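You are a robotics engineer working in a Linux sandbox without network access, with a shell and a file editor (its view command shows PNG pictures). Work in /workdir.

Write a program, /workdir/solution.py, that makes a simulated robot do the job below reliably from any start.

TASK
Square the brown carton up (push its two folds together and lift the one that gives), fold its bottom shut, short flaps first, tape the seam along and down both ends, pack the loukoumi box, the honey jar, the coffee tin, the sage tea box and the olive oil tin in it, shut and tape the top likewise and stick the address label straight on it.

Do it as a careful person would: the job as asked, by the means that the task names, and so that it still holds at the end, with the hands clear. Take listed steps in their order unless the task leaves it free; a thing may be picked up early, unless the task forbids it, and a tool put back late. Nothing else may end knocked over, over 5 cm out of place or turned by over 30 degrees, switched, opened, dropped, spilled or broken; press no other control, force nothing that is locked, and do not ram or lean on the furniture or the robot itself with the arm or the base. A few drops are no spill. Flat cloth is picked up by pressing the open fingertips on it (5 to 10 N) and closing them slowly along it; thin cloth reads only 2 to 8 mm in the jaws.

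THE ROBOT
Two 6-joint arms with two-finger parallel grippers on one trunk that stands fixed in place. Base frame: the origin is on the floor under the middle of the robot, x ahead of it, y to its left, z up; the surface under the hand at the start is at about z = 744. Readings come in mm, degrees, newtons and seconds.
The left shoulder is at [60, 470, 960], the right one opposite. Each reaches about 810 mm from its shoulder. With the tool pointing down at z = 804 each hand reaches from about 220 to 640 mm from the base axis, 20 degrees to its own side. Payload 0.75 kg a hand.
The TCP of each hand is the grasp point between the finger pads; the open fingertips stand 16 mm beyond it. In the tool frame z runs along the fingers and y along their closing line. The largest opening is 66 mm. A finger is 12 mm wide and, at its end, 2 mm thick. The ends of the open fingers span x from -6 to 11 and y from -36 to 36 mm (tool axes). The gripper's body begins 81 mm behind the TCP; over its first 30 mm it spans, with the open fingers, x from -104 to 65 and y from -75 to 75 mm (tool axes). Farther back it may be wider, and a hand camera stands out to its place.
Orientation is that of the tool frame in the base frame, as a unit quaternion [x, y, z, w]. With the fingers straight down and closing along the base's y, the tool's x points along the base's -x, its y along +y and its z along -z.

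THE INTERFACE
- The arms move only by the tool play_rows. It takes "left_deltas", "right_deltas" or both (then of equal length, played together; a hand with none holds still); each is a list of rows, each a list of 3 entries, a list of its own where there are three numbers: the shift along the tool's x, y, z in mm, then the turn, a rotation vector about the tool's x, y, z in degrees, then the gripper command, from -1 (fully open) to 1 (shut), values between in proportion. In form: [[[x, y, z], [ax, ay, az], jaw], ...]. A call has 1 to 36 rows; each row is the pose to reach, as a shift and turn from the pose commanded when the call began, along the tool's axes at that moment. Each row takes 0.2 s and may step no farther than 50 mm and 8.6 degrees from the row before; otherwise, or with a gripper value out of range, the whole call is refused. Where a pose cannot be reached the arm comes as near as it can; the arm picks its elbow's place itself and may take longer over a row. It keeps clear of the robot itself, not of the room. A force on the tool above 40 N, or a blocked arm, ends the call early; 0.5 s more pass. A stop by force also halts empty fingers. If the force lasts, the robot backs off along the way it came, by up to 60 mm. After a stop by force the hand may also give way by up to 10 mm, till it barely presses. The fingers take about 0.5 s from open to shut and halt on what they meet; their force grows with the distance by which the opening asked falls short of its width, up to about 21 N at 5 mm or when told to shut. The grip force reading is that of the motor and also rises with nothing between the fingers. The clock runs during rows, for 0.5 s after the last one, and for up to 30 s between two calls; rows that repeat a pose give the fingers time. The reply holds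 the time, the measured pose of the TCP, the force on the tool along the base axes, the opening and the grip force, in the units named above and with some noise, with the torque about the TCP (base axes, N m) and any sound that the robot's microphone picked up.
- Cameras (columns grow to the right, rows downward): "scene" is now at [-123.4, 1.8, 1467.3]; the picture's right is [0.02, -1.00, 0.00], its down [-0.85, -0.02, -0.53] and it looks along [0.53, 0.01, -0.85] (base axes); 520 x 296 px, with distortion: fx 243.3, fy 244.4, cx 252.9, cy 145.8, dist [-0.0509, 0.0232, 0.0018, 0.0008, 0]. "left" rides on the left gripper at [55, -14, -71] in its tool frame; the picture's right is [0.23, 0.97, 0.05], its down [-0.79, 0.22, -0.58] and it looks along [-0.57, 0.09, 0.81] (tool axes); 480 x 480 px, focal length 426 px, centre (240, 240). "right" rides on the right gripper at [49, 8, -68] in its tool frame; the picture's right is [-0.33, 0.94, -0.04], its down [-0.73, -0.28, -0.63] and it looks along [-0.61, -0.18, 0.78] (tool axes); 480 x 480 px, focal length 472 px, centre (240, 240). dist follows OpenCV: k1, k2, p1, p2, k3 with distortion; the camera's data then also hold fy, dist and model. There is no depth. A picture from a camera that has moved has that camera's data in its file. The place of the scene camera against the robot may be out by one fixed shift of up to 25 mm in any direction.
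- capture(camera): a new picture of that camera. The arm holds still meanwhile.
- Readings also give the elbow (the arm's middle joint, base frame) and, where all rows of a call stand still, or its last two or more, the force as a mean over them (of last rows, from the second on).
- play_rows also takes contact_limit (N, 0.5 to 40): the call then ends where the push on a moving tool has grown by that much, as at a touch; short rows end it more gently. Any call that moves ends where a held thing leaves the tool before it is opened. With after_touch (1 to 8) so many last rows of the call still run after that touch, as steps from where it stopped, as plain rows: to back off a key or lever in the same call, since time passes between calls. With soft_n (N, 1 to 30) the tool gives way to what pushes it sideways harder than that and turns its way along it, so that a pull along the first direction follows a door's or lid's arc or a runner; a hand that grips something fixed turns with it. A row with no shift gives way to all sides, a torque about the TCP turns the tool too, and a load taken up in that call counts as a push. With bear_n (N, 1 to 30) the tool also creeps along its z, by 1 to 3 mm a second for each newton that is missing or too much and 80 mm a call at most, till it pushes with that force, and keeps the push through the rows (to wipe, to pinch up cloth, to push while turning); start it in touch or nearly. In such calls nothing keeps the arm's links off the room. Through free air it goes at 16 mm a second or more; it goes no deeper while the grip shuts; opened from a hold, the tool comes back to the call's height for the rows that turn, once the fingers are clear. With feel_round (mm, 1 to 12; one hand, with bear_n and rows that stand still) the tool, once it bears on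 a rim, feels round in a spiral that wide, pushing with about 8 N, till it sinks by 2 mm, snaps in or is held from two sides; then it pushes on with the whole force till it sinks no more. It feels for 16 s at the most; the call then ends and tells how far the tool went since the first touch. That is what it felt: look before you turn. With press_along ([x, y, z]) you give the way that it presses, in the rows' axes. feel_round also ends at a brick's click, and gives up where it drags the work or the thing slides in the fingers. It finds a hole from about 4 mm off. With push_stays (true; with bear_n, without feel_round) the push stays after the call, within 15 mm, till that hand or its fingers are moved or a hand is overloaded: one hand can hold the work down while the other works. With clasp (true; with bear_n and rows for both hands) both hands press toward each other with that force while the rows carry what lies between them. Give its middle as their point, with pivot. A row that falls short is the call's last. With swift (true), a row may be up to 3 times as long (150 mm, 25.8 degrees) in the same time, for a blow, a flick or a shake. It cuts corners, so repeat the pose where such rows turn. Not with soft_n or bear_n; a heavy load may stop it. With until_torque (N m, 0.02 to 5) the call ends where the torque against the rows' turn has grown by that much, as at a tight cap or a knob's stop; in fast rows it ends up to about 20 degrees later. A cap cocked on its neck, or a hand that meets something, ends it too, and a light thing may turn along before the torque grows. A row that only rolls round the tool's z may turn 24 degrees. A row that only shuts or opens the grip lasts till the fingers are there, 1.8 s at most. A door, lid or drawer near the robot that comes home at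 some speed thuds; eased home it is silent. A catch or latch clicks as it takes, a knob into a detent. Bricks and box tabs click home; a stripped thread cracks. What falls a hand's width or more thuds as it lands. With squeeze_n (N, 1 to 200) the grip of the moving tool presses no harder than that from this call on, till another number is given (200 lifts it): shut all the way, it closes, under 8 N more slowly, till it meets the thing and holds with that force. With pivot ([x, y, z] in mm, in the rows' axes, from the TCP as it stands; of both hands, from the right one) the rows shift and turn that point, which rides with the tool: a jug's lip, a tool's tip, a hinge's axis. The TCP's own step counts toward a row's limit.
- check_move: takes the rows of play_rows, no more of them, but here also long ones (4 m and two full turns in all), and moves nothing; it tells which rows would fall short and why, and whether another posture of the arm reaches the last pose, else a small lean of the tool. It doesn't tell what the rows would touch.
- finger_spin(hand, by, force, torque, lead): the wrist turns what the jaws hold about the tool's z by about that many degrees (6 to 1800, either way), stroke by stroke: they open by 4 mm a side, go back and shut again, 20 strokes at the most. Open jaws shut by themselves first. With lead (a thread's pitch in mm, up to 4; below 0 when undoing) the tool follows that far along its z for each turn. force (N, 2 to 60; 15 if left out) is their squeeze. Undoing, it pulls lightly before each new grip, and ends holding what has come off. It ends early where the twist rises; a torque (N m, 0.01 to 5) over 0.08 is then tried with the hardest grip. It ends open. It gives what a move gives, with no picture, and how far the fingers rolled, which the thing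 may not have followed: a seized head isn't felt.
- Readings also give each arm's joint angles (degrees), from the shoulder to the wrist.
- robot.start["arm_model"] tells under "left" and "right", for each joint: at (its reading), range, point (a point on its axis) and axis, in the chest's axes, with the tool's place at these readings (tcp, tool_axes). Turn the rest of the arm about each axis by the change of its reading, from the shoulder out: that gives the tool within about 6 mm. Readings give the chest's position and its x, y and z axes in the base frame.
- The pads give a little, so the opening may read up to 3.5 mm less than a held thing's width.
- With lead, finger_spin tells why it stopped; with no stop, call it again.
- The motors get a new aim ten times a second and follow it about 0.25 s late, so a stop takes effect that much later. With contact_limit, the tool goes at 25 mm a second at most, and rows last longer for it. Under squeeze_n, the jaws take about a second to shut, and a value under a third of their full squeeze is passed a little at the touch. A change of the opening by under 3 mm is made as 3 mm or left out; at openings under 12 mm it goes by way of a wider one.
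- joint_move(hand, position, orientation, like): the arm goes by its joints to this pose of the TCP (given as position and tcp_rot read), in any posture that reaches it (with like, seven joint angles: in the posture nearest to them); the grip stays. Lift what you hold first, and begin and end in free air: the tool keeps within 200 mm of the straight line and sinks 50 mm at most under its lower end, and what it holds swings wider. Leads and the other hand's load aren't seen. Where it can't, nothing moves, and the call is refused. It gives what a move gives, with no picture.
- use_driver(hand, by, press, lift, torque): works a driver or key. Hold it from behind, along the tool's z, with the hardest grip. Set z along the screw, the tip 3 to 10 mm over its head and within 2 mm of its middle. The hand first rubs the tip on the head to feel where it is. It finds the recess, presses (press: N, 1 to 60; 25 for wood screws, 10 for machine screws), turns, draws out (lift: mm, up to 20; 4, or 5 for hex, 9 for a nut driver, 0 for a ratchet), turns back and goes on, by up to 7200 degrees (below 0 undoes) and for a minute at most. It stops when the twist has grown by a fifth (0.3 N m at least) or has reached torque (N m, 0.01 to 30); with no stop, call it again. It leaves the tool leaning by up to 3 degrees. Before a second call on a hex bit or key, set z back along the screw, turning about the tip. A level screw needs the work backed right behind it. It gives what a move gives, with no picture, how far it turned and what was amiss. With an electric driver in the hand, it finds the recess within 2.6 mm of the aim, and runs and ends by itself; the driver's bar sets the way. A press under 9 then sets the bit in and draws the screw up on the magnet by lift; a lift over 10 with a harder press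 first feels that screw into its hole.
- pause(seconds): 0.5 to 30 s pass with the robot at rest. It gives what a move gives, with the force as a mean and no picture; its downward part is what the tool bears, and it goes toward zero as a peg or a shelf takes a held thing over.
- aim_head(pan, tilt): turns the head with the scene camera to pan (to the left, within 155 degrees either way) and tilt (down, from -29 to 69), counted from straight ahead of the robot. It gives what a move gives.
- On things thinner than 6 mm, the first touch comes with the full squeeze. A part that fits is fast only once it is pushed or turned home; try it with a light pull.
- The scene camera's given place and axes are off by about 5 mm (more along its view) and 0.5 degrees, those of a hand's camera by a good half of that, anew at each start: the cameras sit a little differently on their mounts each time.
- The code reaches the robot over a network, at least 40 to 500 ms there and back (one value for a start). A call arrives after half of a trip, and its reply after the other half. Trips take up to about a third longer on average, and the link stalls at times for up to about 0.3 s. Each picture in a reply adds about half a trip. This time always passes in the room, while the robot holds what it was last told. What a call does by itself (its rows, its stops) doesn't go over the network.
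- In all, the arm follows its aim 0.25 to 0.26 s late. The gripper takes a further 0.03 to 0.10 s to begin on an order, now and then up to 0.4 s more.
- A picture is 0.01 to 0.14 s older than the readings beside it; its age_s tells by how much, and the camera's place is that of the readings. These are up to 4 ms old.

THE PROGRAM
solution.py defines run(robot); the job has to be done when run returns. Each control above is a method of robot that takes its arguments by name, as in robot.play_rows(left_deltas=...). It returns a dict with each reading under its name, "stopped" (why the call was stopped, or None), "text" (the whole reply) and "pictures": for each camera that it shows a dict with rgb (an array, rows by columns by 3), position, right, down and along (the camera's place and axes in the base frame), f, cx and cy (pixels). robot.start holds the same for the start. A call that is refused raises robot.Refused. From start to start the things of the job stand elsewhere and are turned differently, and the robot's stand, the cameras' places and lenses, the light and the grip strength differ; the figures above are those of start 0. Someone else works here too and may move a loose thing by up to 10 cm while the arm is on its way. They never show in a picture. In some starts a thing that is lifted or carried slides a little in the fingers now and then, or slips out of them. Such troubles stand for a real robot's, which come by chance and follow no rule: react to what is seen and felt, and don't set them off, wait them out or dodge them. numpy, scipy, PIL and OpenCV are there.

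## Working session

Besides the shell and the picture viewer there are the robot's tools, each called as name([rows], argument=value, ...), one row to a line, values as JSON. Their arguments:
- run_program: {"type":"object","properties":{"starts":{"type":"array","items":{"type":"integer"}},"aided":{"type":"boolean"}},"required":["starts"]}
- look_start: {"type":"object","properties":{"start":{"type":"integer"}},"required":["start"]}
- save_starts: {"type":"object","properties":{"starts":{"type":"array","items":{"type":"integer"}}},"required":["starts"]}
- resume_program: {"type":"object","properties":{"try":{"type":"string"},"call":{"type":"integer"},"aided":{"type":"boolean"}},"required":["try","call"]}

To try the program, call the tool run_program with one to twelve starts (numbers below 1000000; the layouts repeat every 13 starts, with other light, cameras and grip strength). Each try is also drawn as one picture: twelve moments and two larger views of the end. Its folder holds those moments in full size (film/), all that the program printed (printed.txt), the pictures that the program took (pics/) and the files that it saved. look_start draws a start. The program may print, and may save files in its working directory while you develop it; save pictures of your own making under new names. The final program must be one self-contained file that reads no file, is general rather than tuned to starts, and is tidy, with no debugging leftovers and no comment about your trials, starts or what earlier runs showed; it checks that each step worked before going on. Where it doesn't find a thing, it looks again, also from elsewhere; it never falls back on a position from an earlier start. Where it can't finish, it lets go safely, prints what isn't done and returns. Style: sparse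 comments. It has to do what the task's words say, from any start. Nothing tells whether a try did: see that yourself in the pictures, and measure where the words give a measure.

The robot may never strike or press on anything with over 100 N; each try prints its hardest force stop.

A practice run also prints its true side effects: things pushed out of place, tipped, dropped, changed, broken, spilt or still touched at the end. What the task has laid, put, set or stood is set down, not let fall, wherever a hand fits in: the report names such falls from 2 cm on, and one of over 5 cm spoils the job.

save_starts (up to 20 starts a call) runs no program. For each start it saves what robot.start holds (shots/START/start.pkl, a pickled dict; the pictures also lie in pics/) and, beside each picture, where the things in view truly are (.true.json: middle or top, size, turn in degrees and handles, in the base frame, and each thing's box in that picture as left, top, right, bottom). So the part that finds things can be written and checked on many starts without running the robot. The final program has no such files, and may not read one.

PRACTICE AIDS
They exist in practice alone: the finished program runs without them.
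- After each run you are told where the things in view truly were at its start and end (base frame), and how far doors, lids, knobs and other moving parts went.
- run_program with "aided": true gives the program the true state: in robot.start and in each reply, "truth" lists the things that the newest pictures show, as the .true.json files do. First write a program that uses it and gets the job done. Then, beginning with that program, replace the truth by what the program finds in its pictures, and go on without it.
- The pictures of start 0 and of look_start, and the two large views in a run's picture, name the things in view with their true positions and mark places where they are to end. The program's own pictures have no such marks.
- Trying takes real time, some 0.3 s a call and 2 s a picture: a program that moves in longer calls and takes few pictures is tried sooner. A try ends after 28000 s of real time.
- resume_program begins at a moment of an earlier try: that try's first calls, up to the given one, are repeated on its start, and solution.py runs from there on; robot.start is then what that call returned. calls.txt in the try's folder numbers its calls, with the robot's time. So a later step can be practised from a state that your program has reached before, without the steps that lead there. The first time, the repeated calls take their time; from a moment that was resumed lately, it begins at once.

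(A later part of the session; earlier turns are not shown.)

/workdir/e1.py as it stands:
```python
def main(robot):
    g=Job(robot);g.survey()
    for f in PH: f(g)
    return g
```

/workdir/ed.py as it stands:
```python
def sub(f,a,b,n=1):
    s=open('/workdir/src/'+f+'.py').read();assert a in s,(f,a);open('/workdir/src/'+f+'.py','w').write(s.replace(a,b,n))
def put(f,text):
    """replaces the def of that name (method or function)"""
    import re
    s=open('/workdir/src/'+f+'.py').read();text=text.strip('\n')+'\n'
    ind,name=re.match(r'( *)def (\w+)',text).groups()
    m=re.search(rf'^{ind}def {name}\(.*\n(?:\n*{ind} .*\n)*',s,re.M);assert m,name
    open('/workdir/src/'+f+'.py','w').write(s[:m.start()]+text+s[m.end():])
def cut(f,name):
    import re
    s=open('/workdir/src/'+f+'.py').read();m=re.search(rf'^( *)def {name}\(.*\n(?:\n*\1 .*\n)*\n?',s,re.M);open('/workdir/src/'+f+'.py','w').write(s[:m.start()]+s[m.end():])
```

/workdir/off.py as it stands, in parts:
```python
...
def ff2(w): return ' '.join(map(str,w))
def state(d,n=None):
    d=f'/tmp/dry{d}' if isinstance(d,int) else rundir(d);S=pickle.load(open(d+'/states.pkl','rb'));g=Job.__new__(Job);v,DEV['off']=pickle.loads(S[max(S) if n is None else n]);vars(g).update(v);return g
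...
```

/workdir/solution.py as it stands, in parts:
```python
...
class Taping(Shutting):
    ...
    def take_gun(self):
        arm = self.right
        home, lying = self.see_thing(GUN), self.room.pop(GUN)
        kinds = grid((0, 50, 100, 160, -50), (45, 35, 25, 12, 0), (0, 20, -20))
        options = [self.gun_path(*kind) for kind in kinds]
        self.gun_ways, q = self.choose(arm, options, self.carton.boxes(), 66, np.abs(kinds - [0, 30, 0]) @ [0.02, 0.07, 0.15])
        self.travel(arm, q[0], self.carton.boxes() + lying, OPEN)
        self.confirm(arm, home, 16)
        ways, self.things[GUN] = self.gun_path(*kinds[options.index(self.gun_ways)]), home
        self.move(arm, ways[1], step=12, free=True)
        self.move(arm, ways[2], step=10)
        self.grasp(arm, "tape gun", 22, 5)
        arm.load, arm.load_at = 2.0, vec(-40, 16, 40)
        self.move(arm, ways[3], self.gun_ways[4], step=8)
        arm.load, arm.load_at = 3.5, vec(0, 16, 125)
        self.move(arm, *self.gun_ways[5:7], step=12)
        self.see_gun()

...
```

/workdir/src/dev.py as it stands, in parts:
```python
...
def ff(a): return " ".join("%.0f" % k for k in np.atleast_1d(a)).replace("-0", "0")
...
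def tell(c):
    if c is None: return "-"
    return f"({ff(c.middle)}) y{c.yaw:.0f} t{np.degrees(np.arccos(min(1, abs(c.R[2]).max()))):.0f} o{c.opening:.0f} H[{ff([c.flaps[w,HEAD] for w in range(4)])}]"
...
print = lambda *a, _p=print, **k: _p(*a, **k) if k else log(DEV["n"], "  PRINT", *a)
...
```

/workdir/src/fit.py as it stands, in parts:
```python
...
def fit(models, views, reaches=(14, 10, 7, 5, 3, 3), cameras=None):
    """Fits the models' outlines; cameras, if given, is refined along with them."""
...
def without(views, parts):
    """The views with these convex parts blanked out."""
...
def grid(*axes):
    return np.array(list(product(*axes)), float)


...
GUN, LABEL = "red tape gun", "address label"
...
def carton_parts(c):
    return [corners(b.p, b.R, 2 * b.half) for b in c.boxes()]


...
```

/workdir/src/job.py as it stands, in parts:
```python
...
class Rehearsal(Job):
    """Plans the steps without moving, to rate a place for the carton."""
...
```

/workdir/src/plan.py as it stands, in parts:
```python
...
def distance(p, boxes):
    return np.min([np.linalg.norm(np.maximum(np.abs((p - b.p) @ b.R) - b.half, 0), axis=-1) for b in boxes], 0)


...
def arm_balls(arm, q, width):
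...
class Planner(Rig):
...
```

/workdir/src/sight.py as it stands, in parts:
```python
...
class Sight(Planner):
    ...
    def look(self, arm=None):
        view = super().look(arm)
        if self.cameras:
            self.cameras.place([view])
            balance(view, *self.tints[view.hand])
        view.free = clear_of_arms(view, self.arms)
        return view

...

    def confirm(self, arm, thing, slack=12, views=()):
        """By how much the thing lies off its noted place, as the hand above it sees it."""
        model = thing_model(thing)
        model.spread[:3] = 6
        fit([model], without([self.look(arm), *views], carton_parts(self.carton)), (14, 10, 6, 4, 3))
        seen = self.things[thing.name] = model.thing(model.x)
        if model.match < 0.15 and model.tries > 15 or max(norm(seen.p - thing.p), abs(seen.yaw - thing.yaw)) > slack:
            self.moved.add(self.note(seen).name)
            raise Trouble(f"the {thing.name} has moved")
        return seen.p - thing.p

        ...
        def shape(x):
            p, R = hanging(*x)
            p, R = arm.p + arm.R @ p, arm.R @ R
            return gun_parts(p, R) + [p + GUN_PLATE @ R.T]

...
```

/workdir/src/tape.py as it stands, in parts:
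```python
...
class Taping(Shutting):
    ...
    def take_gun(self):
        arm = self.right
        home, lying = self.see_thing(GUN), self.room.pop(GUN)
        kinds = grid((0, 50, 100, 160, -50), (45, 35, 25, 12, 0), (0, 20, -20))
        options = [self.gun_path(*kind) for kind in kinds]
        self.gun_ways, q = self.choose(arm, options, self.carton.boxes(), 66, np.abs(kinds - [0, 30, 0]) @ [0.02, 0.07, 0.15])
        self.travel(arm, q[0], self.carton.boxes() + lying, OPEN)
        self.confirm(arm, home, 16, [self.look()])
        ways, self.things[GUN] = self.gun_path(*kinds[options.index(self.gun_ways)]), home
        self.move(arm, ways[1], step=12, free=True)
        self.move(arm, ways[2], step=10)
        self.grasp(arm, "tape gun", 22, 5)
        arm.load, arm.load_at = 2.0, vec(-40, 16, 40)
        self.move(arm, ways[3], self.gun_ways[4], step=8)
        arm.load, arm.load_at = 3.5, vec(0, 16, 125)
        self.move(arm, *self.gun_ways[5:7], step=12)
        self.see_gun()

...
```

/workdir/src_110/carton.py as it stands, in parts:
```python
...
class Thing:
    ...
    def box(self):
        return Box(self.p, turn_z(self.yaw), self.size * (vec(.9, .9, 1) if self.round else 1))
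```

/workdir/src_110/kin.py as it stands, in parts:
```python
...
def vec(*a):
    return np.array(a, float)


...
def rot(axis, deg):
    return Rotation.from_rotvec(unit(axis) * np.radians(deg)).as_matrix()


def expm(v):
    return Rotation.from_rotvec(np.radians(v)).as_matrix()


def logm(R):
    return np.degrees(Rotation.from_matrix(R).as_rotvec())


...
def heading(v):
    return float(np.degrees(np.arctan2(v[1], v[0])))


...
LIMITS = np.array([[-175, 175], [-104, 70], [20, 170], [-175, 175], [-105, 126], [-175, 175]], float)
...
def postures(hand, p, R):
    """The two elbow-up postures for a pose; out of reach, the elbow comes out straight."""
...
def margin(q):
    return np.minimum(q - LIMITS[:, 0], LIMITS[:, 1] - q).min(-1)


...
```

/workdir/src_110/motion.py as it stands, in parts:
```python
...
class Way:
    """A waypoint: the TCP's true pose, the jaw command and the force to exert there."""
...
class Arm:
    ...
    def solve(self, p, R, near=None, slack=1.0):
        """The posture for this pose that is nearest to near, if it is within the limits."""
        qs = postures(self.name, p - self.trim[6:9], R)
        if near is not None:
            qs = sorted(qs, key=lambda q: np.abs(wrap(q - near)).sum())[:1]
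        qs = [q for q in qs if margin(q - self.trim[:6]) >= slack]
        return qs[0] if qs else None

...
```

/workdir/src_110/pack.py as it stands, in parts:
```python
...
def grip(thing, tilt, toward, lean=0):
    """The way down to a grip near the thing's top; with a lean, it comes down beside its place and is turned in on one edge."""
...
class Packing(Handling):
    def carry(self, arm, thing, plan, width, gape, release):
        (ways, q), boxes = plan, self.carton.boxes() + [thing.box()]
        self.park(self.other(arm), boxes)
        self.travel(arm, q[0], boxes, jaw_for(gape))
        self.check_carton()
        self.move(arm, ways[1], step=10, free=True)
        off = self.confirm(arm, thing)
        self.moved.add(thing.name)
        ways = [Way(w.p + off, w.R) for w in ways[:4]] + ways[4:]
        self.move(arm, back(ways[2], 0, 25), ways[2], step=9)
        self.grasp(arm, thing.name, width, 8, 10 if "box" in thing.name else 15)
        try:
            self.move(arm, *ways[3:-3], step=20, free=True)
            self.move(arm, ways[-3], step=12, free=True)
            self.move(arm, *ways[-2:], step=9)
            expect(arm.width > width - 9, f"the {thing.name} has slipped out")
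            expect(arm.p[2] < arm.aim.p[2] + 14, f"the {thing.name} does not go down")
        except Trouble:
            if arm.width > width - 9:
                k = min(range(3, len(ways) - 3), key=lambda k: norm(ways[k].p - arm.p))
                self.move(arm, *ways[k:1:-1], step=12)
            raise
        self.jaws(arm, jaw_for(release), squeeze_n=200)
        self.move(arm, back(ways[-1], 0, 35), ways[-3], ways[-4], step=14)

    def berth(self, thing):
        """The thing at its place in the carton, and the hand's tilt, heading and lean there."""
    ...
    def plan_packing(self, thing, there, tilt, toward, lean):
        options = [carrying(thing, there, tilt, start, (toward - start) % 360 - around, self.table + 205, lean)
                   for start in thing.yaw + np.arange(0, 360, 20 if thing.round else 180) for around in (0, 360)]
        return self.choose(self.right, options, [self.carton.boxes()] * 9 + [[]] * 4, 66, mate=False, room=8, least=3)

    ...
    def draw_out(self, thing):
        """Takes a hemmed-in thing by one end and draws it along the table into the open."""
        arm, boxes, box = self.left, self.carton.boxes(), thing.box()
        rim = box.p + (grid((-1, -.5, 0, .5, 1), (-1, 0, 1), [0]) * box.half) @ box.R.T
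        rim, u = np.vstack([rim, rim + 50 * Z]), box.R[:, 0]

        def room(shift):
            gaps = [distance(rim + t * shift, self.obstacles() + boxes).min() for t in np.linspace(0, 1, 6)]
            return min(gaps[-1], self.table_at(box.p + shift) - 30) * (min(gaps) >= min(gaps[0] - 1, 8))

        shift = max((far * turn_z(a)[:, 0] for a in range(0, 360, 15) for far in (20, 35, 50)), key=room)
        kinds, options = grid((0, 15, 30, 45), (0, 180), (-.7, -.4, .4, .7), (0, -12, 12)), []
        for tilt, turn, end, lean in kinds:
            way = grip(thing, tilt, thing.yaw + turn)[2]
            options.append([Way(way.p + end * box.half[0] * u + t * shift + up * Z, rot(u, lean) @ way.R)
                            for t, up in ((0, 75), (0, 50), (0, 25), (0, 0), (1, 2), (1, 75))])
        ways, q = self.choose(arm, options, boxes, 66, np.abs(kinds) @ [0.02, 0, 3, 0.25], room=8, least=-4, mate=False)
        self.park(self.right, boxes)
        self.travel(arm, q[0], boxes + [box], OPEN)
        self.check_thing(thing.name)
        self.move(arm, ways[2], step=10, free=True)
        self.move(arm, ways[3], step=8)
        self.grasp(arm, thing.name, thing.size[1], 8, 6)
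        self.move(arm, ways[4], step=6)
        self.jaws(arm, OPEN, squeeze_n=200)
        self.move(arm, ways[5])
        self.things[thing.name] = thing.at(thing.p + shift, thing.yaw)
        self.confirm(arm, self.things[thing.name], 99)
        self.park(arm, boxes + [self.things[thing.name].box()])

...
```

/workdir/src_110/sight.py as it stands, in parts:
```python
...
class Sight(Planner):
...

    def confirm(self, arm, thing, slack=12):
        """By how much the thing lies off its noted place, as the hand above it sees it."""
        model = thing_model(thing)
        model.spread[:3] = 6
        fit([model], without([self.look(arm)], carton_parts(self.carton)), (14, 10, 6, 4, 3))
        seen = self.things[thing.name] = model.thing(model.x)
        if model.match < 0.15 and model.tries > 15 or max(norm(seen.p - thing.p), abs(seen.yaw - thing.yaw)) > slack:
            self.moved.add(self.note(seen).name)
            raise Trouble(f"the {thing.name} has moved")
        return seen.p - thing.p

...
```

View /workdir/v/a.png

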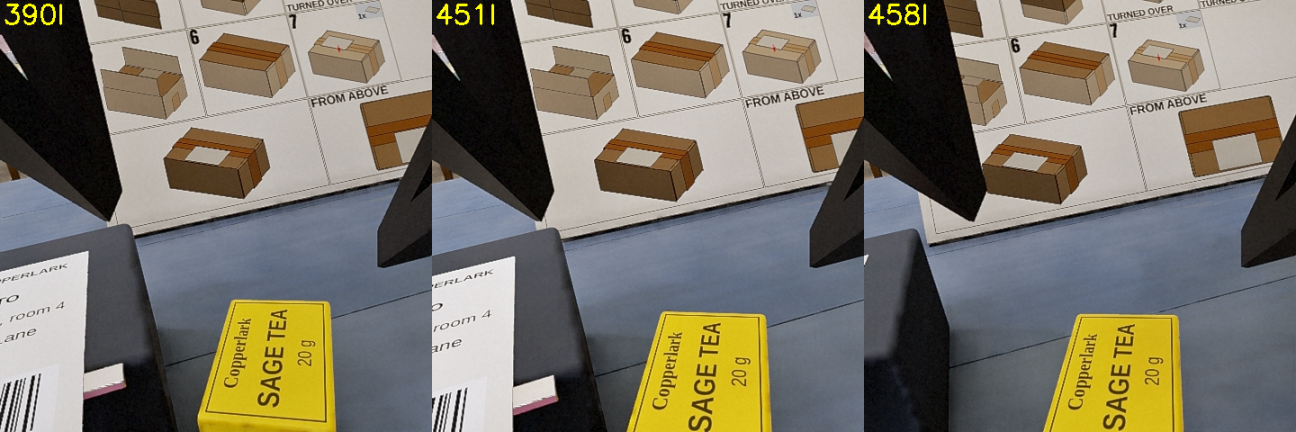

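```bash
cd /workdir && cat src/plan.py
```

```text
# ---------------------------------------------------------------- planning

class Box:
    def __init__(self, p, R, size, touch=0.0):
        """touch: how far up from their tips the fingers may meet it."""
        self.p, self.R, self.half, self.touch = np.asarray(p, float), R, np.asarray(size, float) / 2, touch


def touched(boxes, depth=15.0):
    return [Box(b.p, b.R, 2 * b.half, depth) for b in boxes]


def distance(p, boxes):
    return np.min([np.linalg.norm(np.maximum(np.abs((p - b.p) @ b.R) - b.half, 0), axis=-1) for b in boxes], 0)


PLATFORM = Box((-150, 0, 730), np.eye(3), (670, 1470, 266))    # with the margin that the robot keeps from it
STRIDE = vec(.6, .6, .5, .2, .25, .15)                          # checks for each degree that a joint turns
FINGER_LEVELS = vec(1, 8, 16, 25, 36, 48, 61, 78)
PALM = [(x, y, -86, 14) for x in (-10, 10) for y in (-62, -38, -13, 13, 38, 62)] + \
       [(x, y, z, 17) for x, z in ((-91, -112), (-72, -120)) for y in (-9, 9)] + \
       [(-48, 0, -125, 14), (-10, 0, -116, 32), (0, 0, -155, 36), (0, 0, -200, 30)]


def hand_balls(arm, width):
    """Balls that fill the hand and its load: tool-frame centre, radius and distance from the fingertips."""
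    balls = []
    for h in FINGER_LEVELS:
        r, wide = min(1 + 0.15 * h, 10), 22 if h > 70 else 6 + 0.35 * h
        balls += [(2 + x * (wide - r), y * (width / 2 + 0.1 * min(h, 61) + r), TIP - h, r, h)
                  for x in (-1, 1) for y in (-1, 1)]
    lens = arm.mount[0] - 11 * arm.mount[1][:, 2]
    rest = PALM + [(*lens, 15), (lens[0] - 20, lens[1], -86, 8)] + list(arm.held)
    return np.array(balls + [(*b, 999) for b in rest])


def arm_balls(arm, q, width):
    balls = hand_balls(arm, width)
    elbow, wrist, p, R = chain(arm.name, q)
    t = np.linspace(0.12, 1, 8)[:, None]
    elbow, wrist = elbow[..., None, :], wrist[..., None, :]
    centres = np.concatenate([p[..., None, :] + balls[:, :3] @ np.swapaxes(R, -1, -2), wrist + t * (elbow - wrist),
                              elbow + t[:6:2] * (shoulder(arm.name) - elbow)], -2)
    return centres + arm.trim[6:9], np.r_[balls[:, 3], [30] * 7, [45] * 4], np.r_[balls[:, 4], [999] * 11]


def leaning(tilt, toward, roll=0):
    """Tool axes: fingers tilted from straight down toward a heading, camera below them when not rolled."""
    return turn_z(toward) @ turn_y(180 - tilt) @ turn_z(roll)


def back(way, by, up=0.0, jaw=None):
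    return Way(way.p - by * way.R[:, 2] + up * Z, way.R, jaw)


class Planner(Rig):
    leeway, lenience, whim, mishaps = 6.0, 0.0, 0.0, ()

    def __init__(self, robot):
        super().__init__(robot)
        self.table, self.room = None, {}
        self.random = np.random.default_rng(0)

    def other(self, arm):
        return self.left if arm is self.right else self.right

    def obstacles(self):
        return sum(self.room.values(), [PLATFORM])

    def clearance(self, arm, q, boxes=(), width=None, mate=None):
        """The least gap between the arm at the postures q and the room, these boxes and the other arm."""
        c, r, level = arm_balls(arm, q, arm.width if width is None else width)
        c = c.astype(np.float32)
        gap = (c[..., 2] - r - self.table)[..., level > 30].min(-1)
        for b in [*self.obstacles(), *boxes]:
            d = np.abs((c - b.p.astype(np.float32)) @ b.R.astype(np.float32)) - b.half.astype(np.float32)
            out = np.maximum(d, 0)
            d = np.sqrt(np.einsum("...i,...i", out, out)) - r
            gap = np.minimum(gap, d[..., level > b.touch].min(-1))
        if mate is not False:
            other = self.other(arm)
            mate_q, mate_width = mate or (other.aim_q, other.width)
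            k, s, _ = arm_balls(other, mate_q, mate_width)
            c, r, k, s = c[..., 8:, :], r[8:], k[..., 8:, :].astype(np.float32), s[8:]
            d = (c * c).sum(-1)[..., None] + (k * k).sum(-1)[..., None, :] - 2 * c @ np.swapaxes(k, -1, -2)
            gap = np.minimum(gap, ((np.sqrt(np.abs(d)) - s).min(-1) - r).min(-1) - 12)
        return gap

    def choose(self, arm, options, boxes=(), width=None, costs=0.0, room=15.0, least=2.0, mate=None, here=False):
        """The best of several paths of equal length, and its postures.

        boxes may hold one list for each waypoint; with here, the path goes on from the arm's present posture."""
        expect(options, f"there is no place for the {arm.name} hand")
        p, R = np.array([[w.p for w in o] for o in options]), np.array([[w.R for w in o] for o in options])
        q = postures(arm.name, p - arm.trim[6:9], R)
        run = np.concatenate([np.broadcast_to(arm.aim_q, q[:, :, :1].shape), q], 2)
        steps = np.abs(np.diff(run, axis=2)).max(-1)
        slack, bent, elbow = margin(q - arm.trim[:6]).min(-1), np.abs(q[..., 4]).min(-1), q[..., 2].min(-1)
        score = 0.5 * np.minimum(slack - 10, 0) + 0.3 * np.minimum(bent - 25, 0) + 0.3 * np.minimum(elbow - 50, 0)
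        score -= costs + 0.01 * steps.sum(-1) + 0.01 * np.abs(q[..., 3]).max(-1)
        score -= self.whim * self.random.exponential(size=len(options))
        score[(slack < 2.5) | (bent < 8) | (steps[..., 0 if here else 1:].max(-1, initial=0) > 75)] = -np.inf
        order = np.argsort(-score, axis=None)
        score, q = score.ravel(), q.reshape(-1, *q.shape[2:])
        order, best, nearest = order[np.isfinite(score[order])], (-np.inf, None), -np.inf
        for first in range(0, len(order), 40):
            batch = order[first:first + 40]
            if score[batch[0]] <= best[0]:
                break
            if len(boxes) and isinstance(boxes[0], list):
                mates = [mate and (np.atleast_2d(mate[0])[min(k, len(np.atleast_2d(mate[0])) - 1)], mate[1])
                         for k in range(len(boxes))]
                gap = np.min([self.clearance(arm, q[batch, k], b, width, mates[k]) for k, b in enumerate(boxes)], 0)
            else:
                gap = self.clearance(arm, q[batch], boxes, width, mate).min(-1)
            total = np.where(gap >= least - self.lenience, score[batch] + np.minimum(gap - room, 0), -np.inf)
            nearest = max(nearest, gap.max())
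            if total.max() > best[0]:
                best = total.max(), batch[total.argmax()], gap[total.argmax()]
        if best[1] is None:
            raise Trouble(f"there is no room for the {arm.name} hand ({nearest:.0f} mm)")
        self.rating = best[0], best[2]
        return options[best[1] % len(options)], q[best[1]]

    def route(self, arm, goal, boxes, width):
        """Postures that lead to the goal without a collision."""
        ends = np.array([arm.aim_q, goal])
        gaps = self.clearance(arm, ends, boxes, width)

        def advance(a, b, room):
            """The last free posture on the straight way from a to b."""
            path = np.linspace(a, b, int(np.abs(b - a) @ STRIDE) + 2)
            need = np.minimum(room, (gaps - 2 + room / 20 * np.abs(path[:, None] - ends) @ STRIDE).min(1))
            twist = np.cumsum(np.abs(path[:, 4]) < 10) * abs(path[1, 3] - path[0, 3])
            for k in range(0, len(path), 40):
                bad = (self.clearance(arm, path[k:k + 40], boxes, width) < need[k:k + 40]) | (twist[k:k + 40] > 18)
                if bad.any():
                    return path[max(k + bad.argmax() - 4, 0)]
            return b

        def shortened(path, room):
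            path = [path[0], *[q for a, b in zip(path, path[1:]) for q in np.linspace(a, b, 4)[1:]]]
            kept = [0]
            while kept[-1] < len(path) - 1:
                kept.append(next((k for k in range(len(path) - 1, kept[-1] + 1, -1)
                                  if advance(path[kept[-1]], path[k], room) is path[k]), kept[-1] + 1))
            return [path[k] for k in kept]

        for room, patience in ((25.0, 60), (14.0, 100), (6.0, 2000)):
            if advance(arm.aim_q, goal, room) is goal:
                return list(ends)
            trees = [[ends[0]]], [[ends[1]]]
            for n in range(patience):
                aim = ends[0] + (goal - ends[0]) * np.clip(self.random.random() + 0.25 * self.random.normal(size=6), 0, 1)
                aim += min(0.4 + n / 30, 1.6) * (self.random.normal(size=6) * vec(15, 15, 18, 25, 30, 25) + vec(-6, -18, 0, 0, 0, 0))
                aim = np.clip(aim, LIMITS[:, 0] + 8, LIMITS[:, 1] - 8)
                for tree in trees[::1 if n % 2 else -1]:
                    branch = min(tree, key=lambda b: norm((b[-1] - aim) * STRIDE))
                    aim = advance(branch[-1], aim, room)
                    tree.append(branch + [aim])
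                if trees[0][-1][-1] is trees[1][-1][-1]:
                    return shortened(shortened(trees[1][-1] + trees[0][-1][-2::-1], room)[::-1], room)
        raise Trouble(f"there is no free way for the {arm.name} arm")

    def travel(self, arm, goal, boxes=(), jaw=None, pace=1.0):
        """Goes to a posture by the joints, around what is in the way."""
        self.resume(arm)
        jaw = arm.aim.jaw if jaw is None else jaw
        corners = self.route(arm, goal, boxes, max(arm.width, 33 * (1 - jaw)))
        rows = [(arm.aim, arm.aim_q, arm.trail, arm.sent)]
        for a, b in zip(corners, corners[1:]):
            _, _, p, R = chain(arm.name, np.linspace(a, b, 21))
            turn = max(norm(logm(u.T @ v)) for u, v in zip(R, R[1:]))
            n = max(20 * np.linalg.norm(np.diff(p, axis=0), axis=1).max() / 35, 20 * turn / 5.8, np.abs(b - a).max() / 9)
            for q in np.linspace(a, b, int(n / pace) + 2)[1:]:
                _, _, p, R = chain(arm.name, q)
                way = Way(p + arm.trim[6:9], R, jaw)
                trail = np.clip(rows[-1][2] + (q - rows[-1][1]) / 0.15, -1, 1)
                rows.append((way, q, trail, arm.command(q, way, trail)))
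        self.play({arm: rows}, {})
        if np.abs(arm.true_q - goal).max() > 30 or norm(arm.p - arm.aim.p) > 8 or norm(logm(arm.R.T @ arm.aim.R)) > 2.5:
            self.jump(arm, arm.aim.p, arm.aim.R, goal)
        arm.learn(0.5)

    def approach(self, arm, options, boxes=(), jaw=None, least=2.0, **how):
        """Chooses a path, if need be one that grazes something, and goes to its beginning; gives the rest of it."""
        width = None if jaw is None else 33 * (1 - jaw)
        try:
            ways, q = self.choose(arm, options, boxes, width, least=least, **how)
        except Trouble:
            ways, q = self.choose(arm, options, boxes, width, least=least - self.leeway, **how)
        self.travel(arm, q[0], boxes[0] if len(boxes) and isinstance(boxes[0], list) else boxes, jaw)
        return ways[1:]

    def withdraw(self, arm, boxes):
        """Backs the hand straight out of whatever it is in."""
        paths = []
        for by, up in ((0, 1), (0.4, 0.9), (0.7, 0.7), (0.9, 0.3), (1, 0), (1, -0.15)):
            ways, gaps = [], [self.clearance(arm, arm.aim_q, boxes)]
            while gaps[-1] < 25 and len(ways) < 16:
                way = back(ways[-1] if ways else arm.aim, 14 * by, 14 * up)
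                q = arm.solve(way.p, way.R, arm.aim_q, 2)
                if q is None:
                    break
                ways.append(way)
                gaps.append(self.clearance(arm, q, boxes))
            paths.append((sum(np.minimum(gaps, 3) - 3) + min(gaps[-1], 25), ways))
        self.move(arm, *max(paths, key=lambda path: path[0])[1], step=10)

    def start_both(self, plans, boxes, jaw):
        """Brings both hands to the beginnings of their paths; gives the rest of these."""
        for arm, (_, q) in plans.items():
            if self.clearance(arm, q[0]) < min(15, self.clearance(arm, q[0], mate=False)) and arm is self.left:
                self.park(self.right, boxes)
            self.travel(arm, q[0], boxes, jaw)
        return {arm: ways[1:] for arm, (ways, _) in plans.items()}

    def park(self, arm, boxes=(), jaw=None):
        home = Way(vec(330, 480 * arm.side, 1040), DOWN)
        if norm(arm.aim.p - home.p) > 1:
            self.approach(arm, [[home]], boxes, jaw)

    def face(self, arm, eye, target, boxes=()):
        """Points the hand's camera at the target from about this place."""
        options, costs = [], []
        inward = unit((shoulder(arm.name) - eye) * [1, 1, 0])
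        for shift in (0, 40, 80, 130, 200):
            for rise in (0, 50, -50):
                at = eye + shift * inward + rise * Z
                for roll in range(0, 360, 20):
                    R = frame(target - at, x=vec(.3, .9, .1)) @ turn_z(roll) @ arm.mount[1].T
                    options.append([Way(at - R @ arm.mount[0], R)])
                    costs.append(0.15 * (shift + abs(rise)))
        self.approach(arm, options, boxes, None if arm.held else OPEN, costs=np.array(costs), room=35, least=15)
        return arm
```

```bash
cd /workdir && cat > t.py <<'E'
from ed import *
sub('pack','''        kinds, options = grid((0, 15, 30, 45), (0, 180), (-.7, -.4, .4, .7), (0, -12, 12)), []
        for tilt, turn, end, lean in kinds:
            way = grip(thing, tilt, thing.yaw + turn)[2]
            options.append([Way(way.p + end * box.half[0] * u + t * shift + up * Z, rot(u, lean) @ way.R)
''','''        kinds, options = grid((0, 15, 30, 45), (0, 180), (-.7, -.4, .4, .7), (0, -12, 12), (0, -.55, .55)), []
        for tilt, turn, end, lean, aside in kinds:
            way, off = grip(thing, tilt, thing.yaw + turn)[2], box.R @ vec(end * box.half[0], aside * (33 - box.half[1]), 0)
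            options.append([Way(way.p + off + t * shift + up * Z, rot(u, lean) @ way.R)
''')
sub('pack','[0.02, 0, 3, 0.25], room=8','[0.02, 0, 3, 0.25, 5], room=8')
E
python3 t.py; cat > t.py <<'E'
from off import *
g=state('112:184',386);t=g.things['sage tea box'];g.room.pop(t.name,None)
print(t.p,t.yaw,t.size,[(b.p,heading(b.R[:,0]),b.half) for b in g.room['feeder']+g.room[LABEL]])
r=Rehearsal(g,g.carton);old=Planner.choose
def ch(s,arm,o,*a,**k):
    w,q=old(s,arm,o,*a,**k);print(arm.name,o.index(w),len(o),s.rating,w[-3].p if len(w)>3 else '');return w,q
Planner.choose=ch
r.draw_out(t)
E
python3 t.py
```

```text
[527.2  31.  779.1] 158.31089321449375 [58.5 38.7 65.5] [(array([572.1, 132.7, 783.4]), -84.95740040395711, array([60., 59., 37.])), (array([546.7, 130.4, 821.9]), -84.95740040395711, array([38. , 57. ,  0.1]))]
left 200 288 (np.float64(-16.21248847097796), np.float64(-2.576929473876953)) [513.6  28.4 804.9]
left 0 1 (np.float64(-0.6580075383365764), np.float64(168.158447265625)) 
```

```bash
cd /workdir && cat > t.py <<'E'
from off import *
g=state('112:184',386);t=g.things['sage tea box'];g.room.pop(t.name,None)
print(tell(g.carton),{k:ff(v.p) for k,v in g.things.items() if k in g.room})
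r=Rehearsal(g,g.carton);old=Planner.choose
K=grid((0, 15, 30, 45), (0, 180), (-.7, -.4, .4, .7), (0, -12, 12), (0, -.55, .55))
def ch(s,arm,o,boxes,*a,**k):
    out=[]
    for kk,w in zip(K,o):
        q=postures(arm.name,np.array([[x.p for x in w]])-arm.trim[6:9],np.array([[x.R for x in w]]));q=q.reshape(-1,*q.shape[2:]);m=margin(q-arm.trim[:6]).min(-1);q=q[m.argmax()]
        if m.max()<2.5: continue
        c,rr,l=arm_balls(arm,q,66);W=[]
        for n,b in [(n,b) for n,v in s.room.items() for b in v]+list(enumerate(boxes)):
            d=distance(c,[b])-rr;W.append((round(d.min(),1),str(n)[:5],*map(int,np.unravel_index(d.argmin(),d.shape))))
        W.sort();out.append((W[0][0],str(kk),round(m.max()),round(q[:,2].min()),' | '.join(ff2(w) for w in W[:2])))
    for x in sorted(out)[::-1][:22]: print(*x[1:])
    sys.exit()
Planner.choose=ch
r.draw_out(t)
E
python3 t.py
```

```text
(456 -232 798) y-88 t0 o93 H[-1 2 0 3] {'red tape gun': '642 -548 778', 'address label': '547 130 822', 'olive oil tin': '610 248 780'}
[ 30.  180.    0.7 -12.    0.6] 11 45 0.3 feede 3 7 | 4.8 addre 3 19
[ 45.  180.    0.4 -12.    0.6] 15 63 -2.4 feede 3 11 | -1.1 addre 3 23
[ 30.  180.    0.4   0.    0.6] 15 52 -2.6 feede 3 11 | -1.8 addre 3 23
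[ 30.  180.    0.4 -12.    0.6] 9 40 -2.8 feede 3 11 | 7.3 addre 3 23
[ 45.  180.    0.7 -12.    0.6] 17 66 -2.9 addre 3 23 | -2.1 feede 3 13
[ 30.  180.    0.7 -12.    0. ] 12 48 -3.4 feede 3 9 | -1.7 addre 3 19
[ 30.  180.   -0.4 -12.    0. ] 3 24 -3.7 feede 3 15 | 10.1 addre 3 23
[ 30.  180.    0.4 -12.    0. ] 10 43 -3.9 feede 3 15 | 2.1 addre 3 19
[ 30.  180.   -0.7   0.    0.6] 6 32 -4.3 feede 3 23 | 8.3 addre 3 27
[ 30.  180.    0.7 -12.   -0.6] 14 50 -4.6 addre 3 19 | -3.4 feede 3 9
[ 45.  180.    0.7  12.    0.6] 22 78 -4.8 feede 3 17 | -3.3 addre 3 21
[ 45.  180.    0.7   0.    0.6] 20 72 -4.8 feede 3 13 | 0.8 addre 3 23
[ 45.  180.    0.7   0.    0. ] 21 74 -4.8 feede 3 13 | -1.9 addre 3 27
[ 30.  180.   -0.4 -12.   -0.6] 5 29 -4.8 feede 3 15 | 5.5 addre 3 23
[ 30.  180.    0.4 -12.   -0.6] 12 46 -4.8 feede 3 15 | -4.0 addre 3 19
[ 15.  180.    0.7   0.    0. ] 4 24 -4.8 feede 3 13 | -3.2 addre 3 19
[ 45.  180.    0.7   0.   -0.6] 22 75 -5.2 addre 3 27 | -4.8 feede 3 13
[ 30.  180.    0.7   0.    0.6] 17 56 -5.2 addre 3 23 | -4.8 feede 3 13
[ 30.  180.   -0.4   0.    0.6] 9 39 -5.6 feede 3 19 | 5.6 addre 3 27
[ 30.  180.    0.7   0.   -0.6] 18 59 -5.9 addre 3 23 | -4.8 feede 3 13
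[ 30.  180.    0.7   0.    0. ] 18 58 -5.9 addre 3 23 | -4.8 feede 3 13
[ 30.  180.    0.4   0.   -0.6] 17 56 -5.9 addre 3 23 | -4.8 feede 3 13
```

```bash
cd /workdir && cat > t.py <<'E'
from ed import *
sub('pack','[0.02, 0, 3, 0.25, 5], room=8, least=-4','[0.02, 0, 3, 0.2, 3], room=8, least=-1.5')
E
python3 t.py; Q=1 ./lr 112:183 296 312 200
```

```text
 C 297 (415 -223 786) y-92 t0 o91 H[-1 1 1 1] 0.87/422 err (-3 0 1) y-0.4 o0 H[-2 1 0 1]
== 297 pack loukoumi box 870s
 T 298 loukoumi box 327 147 750 0.86/71 err 0 0 -1 tilt 0
 chose r 1 of 4 score -14.1 gap 14.3 tilt 35 toward -42 [41 32 113 -53 45 93]
299 r p [324 151 840] e [-3 3.2 4.9] q [67 57 46 1 48 -6] F [-5 -13 2] w 65.9
 dbg still 83 181 -1 -1 0
301 r p [327 148 798] e [-0.2 0.6 2.7] q [67 60 48 1 42 -7] F [0 3 3] w 65.9
 conf 302 1 3 0 0.97/102 true 0 0 1
303 r p [329 149 760] e [0.6 -0.8 -0.5] q [67 65 45 1 41 -7] F [-7 -16 4] w 65.9
304 r p [328 151 761] e [0.3 1.1 0.6] q [67 65 45 2 41 -7] F [2 4 2] w 52.2
304 TROUBLE pack a place is out of the right hand's reach
 in
== 305 let_go 880s
306 l p [328 480 1041] e [-1.5 0.3 0.6] q [-1 -17 112 -2 85 -5] F [8 -0 2] w 35.6
307 r p [329 152 761] e [1 2.1 1 ] q [67 65 44 2 40 -7] F [3 6 1] w 64.1
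308 r p [329 149 799] e [0.9 -1.5 -3.4] q [67 61 45 1 45 -6] F [1 3 -7] w 64.1
 chose r 0 of 1 score -0.8 gap 149.7 tilt 0 toward -180 [-2 -16 112 0 85 -2]
309 r p [331 -480 1041] e [1.3 0.4 1.4] q [-0 -16 111 -4 85 1] F [8 1 1] w 64.1
 chose l 7 of 270 score -8.2 gap 28.1 tilt 57 toward -26 [70 19 82 -54 46 -74]
310 l p [434 79 1063] e [-1.2 -1.2 0.2] q [59 13 86 -49 51 -66] F [-5 10 -2] w 65.9
311 l p [368 -20 1059] e [-0.4 0.3 -0 ] q [70 19 82 -57 45 -77] F [-5 11 -1] w 65.9
 chose r 5 of 270 score -1.5 gap 42.8 tilt 75 toward 66 [-29 -13 134 75 86 56]
```

```bash
cd /workdir && cat > t.py <<'E'
from off import *
g=state('112:183',297);t=g.things['loukoumi box'];g.room.pop(t.name,None)
b=g.berth(t);w,q=g.plan_packing(t,*b);print(LIMITS.T)
for a,x in zip(w,q): print(a.p,x)
for a,b,x in zip(w[2:5],w[3:6],q[2:5]):
    for s in np.linspace(0,1,4): print(g.right.solve(a.p+s*(b.p-a.p)+vec(1,3,0),a.R@expm(s*logm(a.R.T@b.R)),x))
E
python3 t.py; sed -n 1,141p src/kin.py | grep -n -A28 "def postures"
```

```text
[[-175. -104.   20. -175. -105. -175.]
 [ 175.   70.  170.  175.  126.  175.]]
[327.3 147.4 835.5] [65.6 56.6 46.6  4.4 47.  -8.5]
[327.3 147.4 795.5] [65.6 60.  47.7  4.7 42.5 -9. ]
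[327.3 147.4 760.5] [65.6 63.7 47.3  5.1 39.2 -9.5]
[327.3 147.4 966.5] [65.6 55.3 23.9  3.4 71.  -6.6]
[343.1  76.9 966.5] [63.9 34.9 61.6 -4.7 53.8  8.4]
[358.9   6.5 966.5] [ 62.1  24.8  78.6 -15.8  49.9  27.9]
[374.8 -63.9 966.5] [ 60.   18.5  88.7 -26.   53.   47.1]
[ 390.6 -134.3  966.5] [ 56.8  15.2  93.8 -32.2  60.8  62.5]
[ 406.4 -204.8  966.5] [ 51.6  14.9  94.8 -34.2  71.2  73.5]
[ 422.3 -275.2  966.5] [ 43.7  17.4  92.  -33.3  82.8  80.9]
[ 422.3 -275.2  849.5] [ 43.7  27.9 100.1 -36.2  67.4  91.9]
[ 422.3 -275.2  780.7] [ 43.7  36.7 100.9 -39.1  59.8  98.4]
[ 430.1 -295.7  774.5] [ 41.3  32.1 112.8 -53.1  44.8  92.8]
[65.7 64.6 45.4  4.9 40.2 -9.3]
[65.7 58.1 44.9  4.3 47.2 -8.5]
[65.7 54.5 38.6  3.8 57.1 -7.6]
None
None
[65.1 46.7 40.4  0.9 62.9 -2.2]
[64.5 40.4 51.8 -1.8 57.8  2.9]
[63.9 35.7 60.3 -4.7 54.3  8.4]
[63.9 35.7 60.3 -4.7 54.3  8.4]
[63.4 31.8 67.  -8.4 52.2 14.8]
[ 62.8  28.4  72.7 -12.1  50.9  21.4]
[ 62.2  25.4  77.6 -15.7  50.3  27.8]
99:def postures(hand, p, R):
100-    """The two elbow-up postures for a pose; out of reach, the elbow comes out straight."""
101-    s = SIDE[hand]
102-    w = p - HAND * R[..., 2] - shoulder(hand)
103-    d = np.linalg.norm(w, axis=-1)
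104-    az = np.degrees(np.arctan2(w[..., 1], w[..., 0]))
105-    bend = np.degrees(np.arccos(np.clip((d * d - UPPER ** 2 - FORE ** 2) / (2 * UPPER * FORE), -1, 1)))
106-    lift = np.degrees(np.arccos(w[..., 2] / d) - np.arcsin(np.clip(FORE * sind(bend) / d, -1, 1)))
107-    W = np.swapaxes(turn_z(az) @ turn_y(lift + bend), -1, -2) @ R
108-    b = np.degrees(np.arccos(np.clip(W[..., 2, 2], -1, 1)))
109-    a = np.degrees(np.arctan2(W[..., 1, 2], W[..., 0, 2]))
110-    c = np.degrees(np.arctan2(W[..., 2, 1], -W[..., 2, 0]))
111-    return np.array([np.stack([-s * az, lift - CRANK, bend + CRANK, wrap(-s * (a + k)), sign * b, wrap(-s * (c + k))], -1)
112-                     for k, sign in ((0, 1), (180, -1))])
113-
114-
115-def margin(q):
116-    return np.minimum(q - LIMITS[:, 0], LIMITS[:, 1] - q).min(-1)
117-
118-
119-def jacobian(hand, q):
120-    """TCP shift (mm) and turn (degrees) for one degree of each joint."""
121-    s = SIDE[hand]
122-    elbow, wrist, p, R = chain(hand, q)
123-    across = turn_z(-s * q[0])[:, 1]
124-    fore = (wrist - elbow) / FORE
125-    axes = np.array([-s * Z, across, across, -s * fore, rot(fore, -s * q[3]) @ across, -s * R[:, 2]])
126-    points = np.array([shoulder(hand), shoulder(hand), elbow, wrist, wrist, wrist])
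127-    return np.vstack([np.radians(np.cross(axes, p - points)).T, axes.T])
```

```bash
cd /workdir && cat > t.py <<'E'
from ed import *
sub('pack','ways = [Way(w.p + off, w.R) for w in ways[:4]] + ways[4:]','ways = [Way(w.p + off, w.R) for w in ways[:3]] + ways[3:]')
E
python3 t.py; ./mk e1.py && (python3 dry.py 2 > /tmp/d2.txt 2>&1 & python3 dry.py 9 > /tmp/d9.txt 2>&1; wait; tail -n 2 /tmp/d2.txt /tmp/d9.txt | cut -c1-200)
```

```text
==> /tmp/d2.txt <==
2 FAIL attempt > best_place > shut > attempt > tape > lay_strip > take_gun > dev_look > look KeyError: None

==> /tmp/d9.txt <==
9 FAIL attempt > best_place > shut > attempt > tape > lay_strip > take_gun > dev_look > look KeyError: None
```

```bash
cd /workdir && cat > t.py <<'E'
from ed import *
sub('sight','def confirm(self, arm, thing, slack=12, views=()):','def confirm(self, arm, thing, slack=12):')
sub('sight','''        fit([model], without([self.look(arm), *views], carton_parts(self.carton)), (14, 10, 6, 4, 3))''','''        views = [self.look(arm), self.look()] if thing.name == GUN else [self.look(arm)]
        fit([model], without(views, carton_parts(self.carton)), (14, 10, 6, 4, 3))''')
sub('tape','self.confirm(arm, home, 16, [self.look()])','self.confirm(arm, home, 16)')
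E
python3 t.py; ./mk e1.py && (python3 dry.py 2 > /tmp/d2.txt 2>&1 & python3 dry.py 9 > /tmp/d9.txt 2>&1; wait; tail -n 2 /tmp/d2.txt /tmp/d9.txt | cut -c1-200)
```

```text
==> /tmp/d2.txt <==
2 == 383 end 125s

==> /tmp/d9.txt <==
9 == 360 end 83s
```

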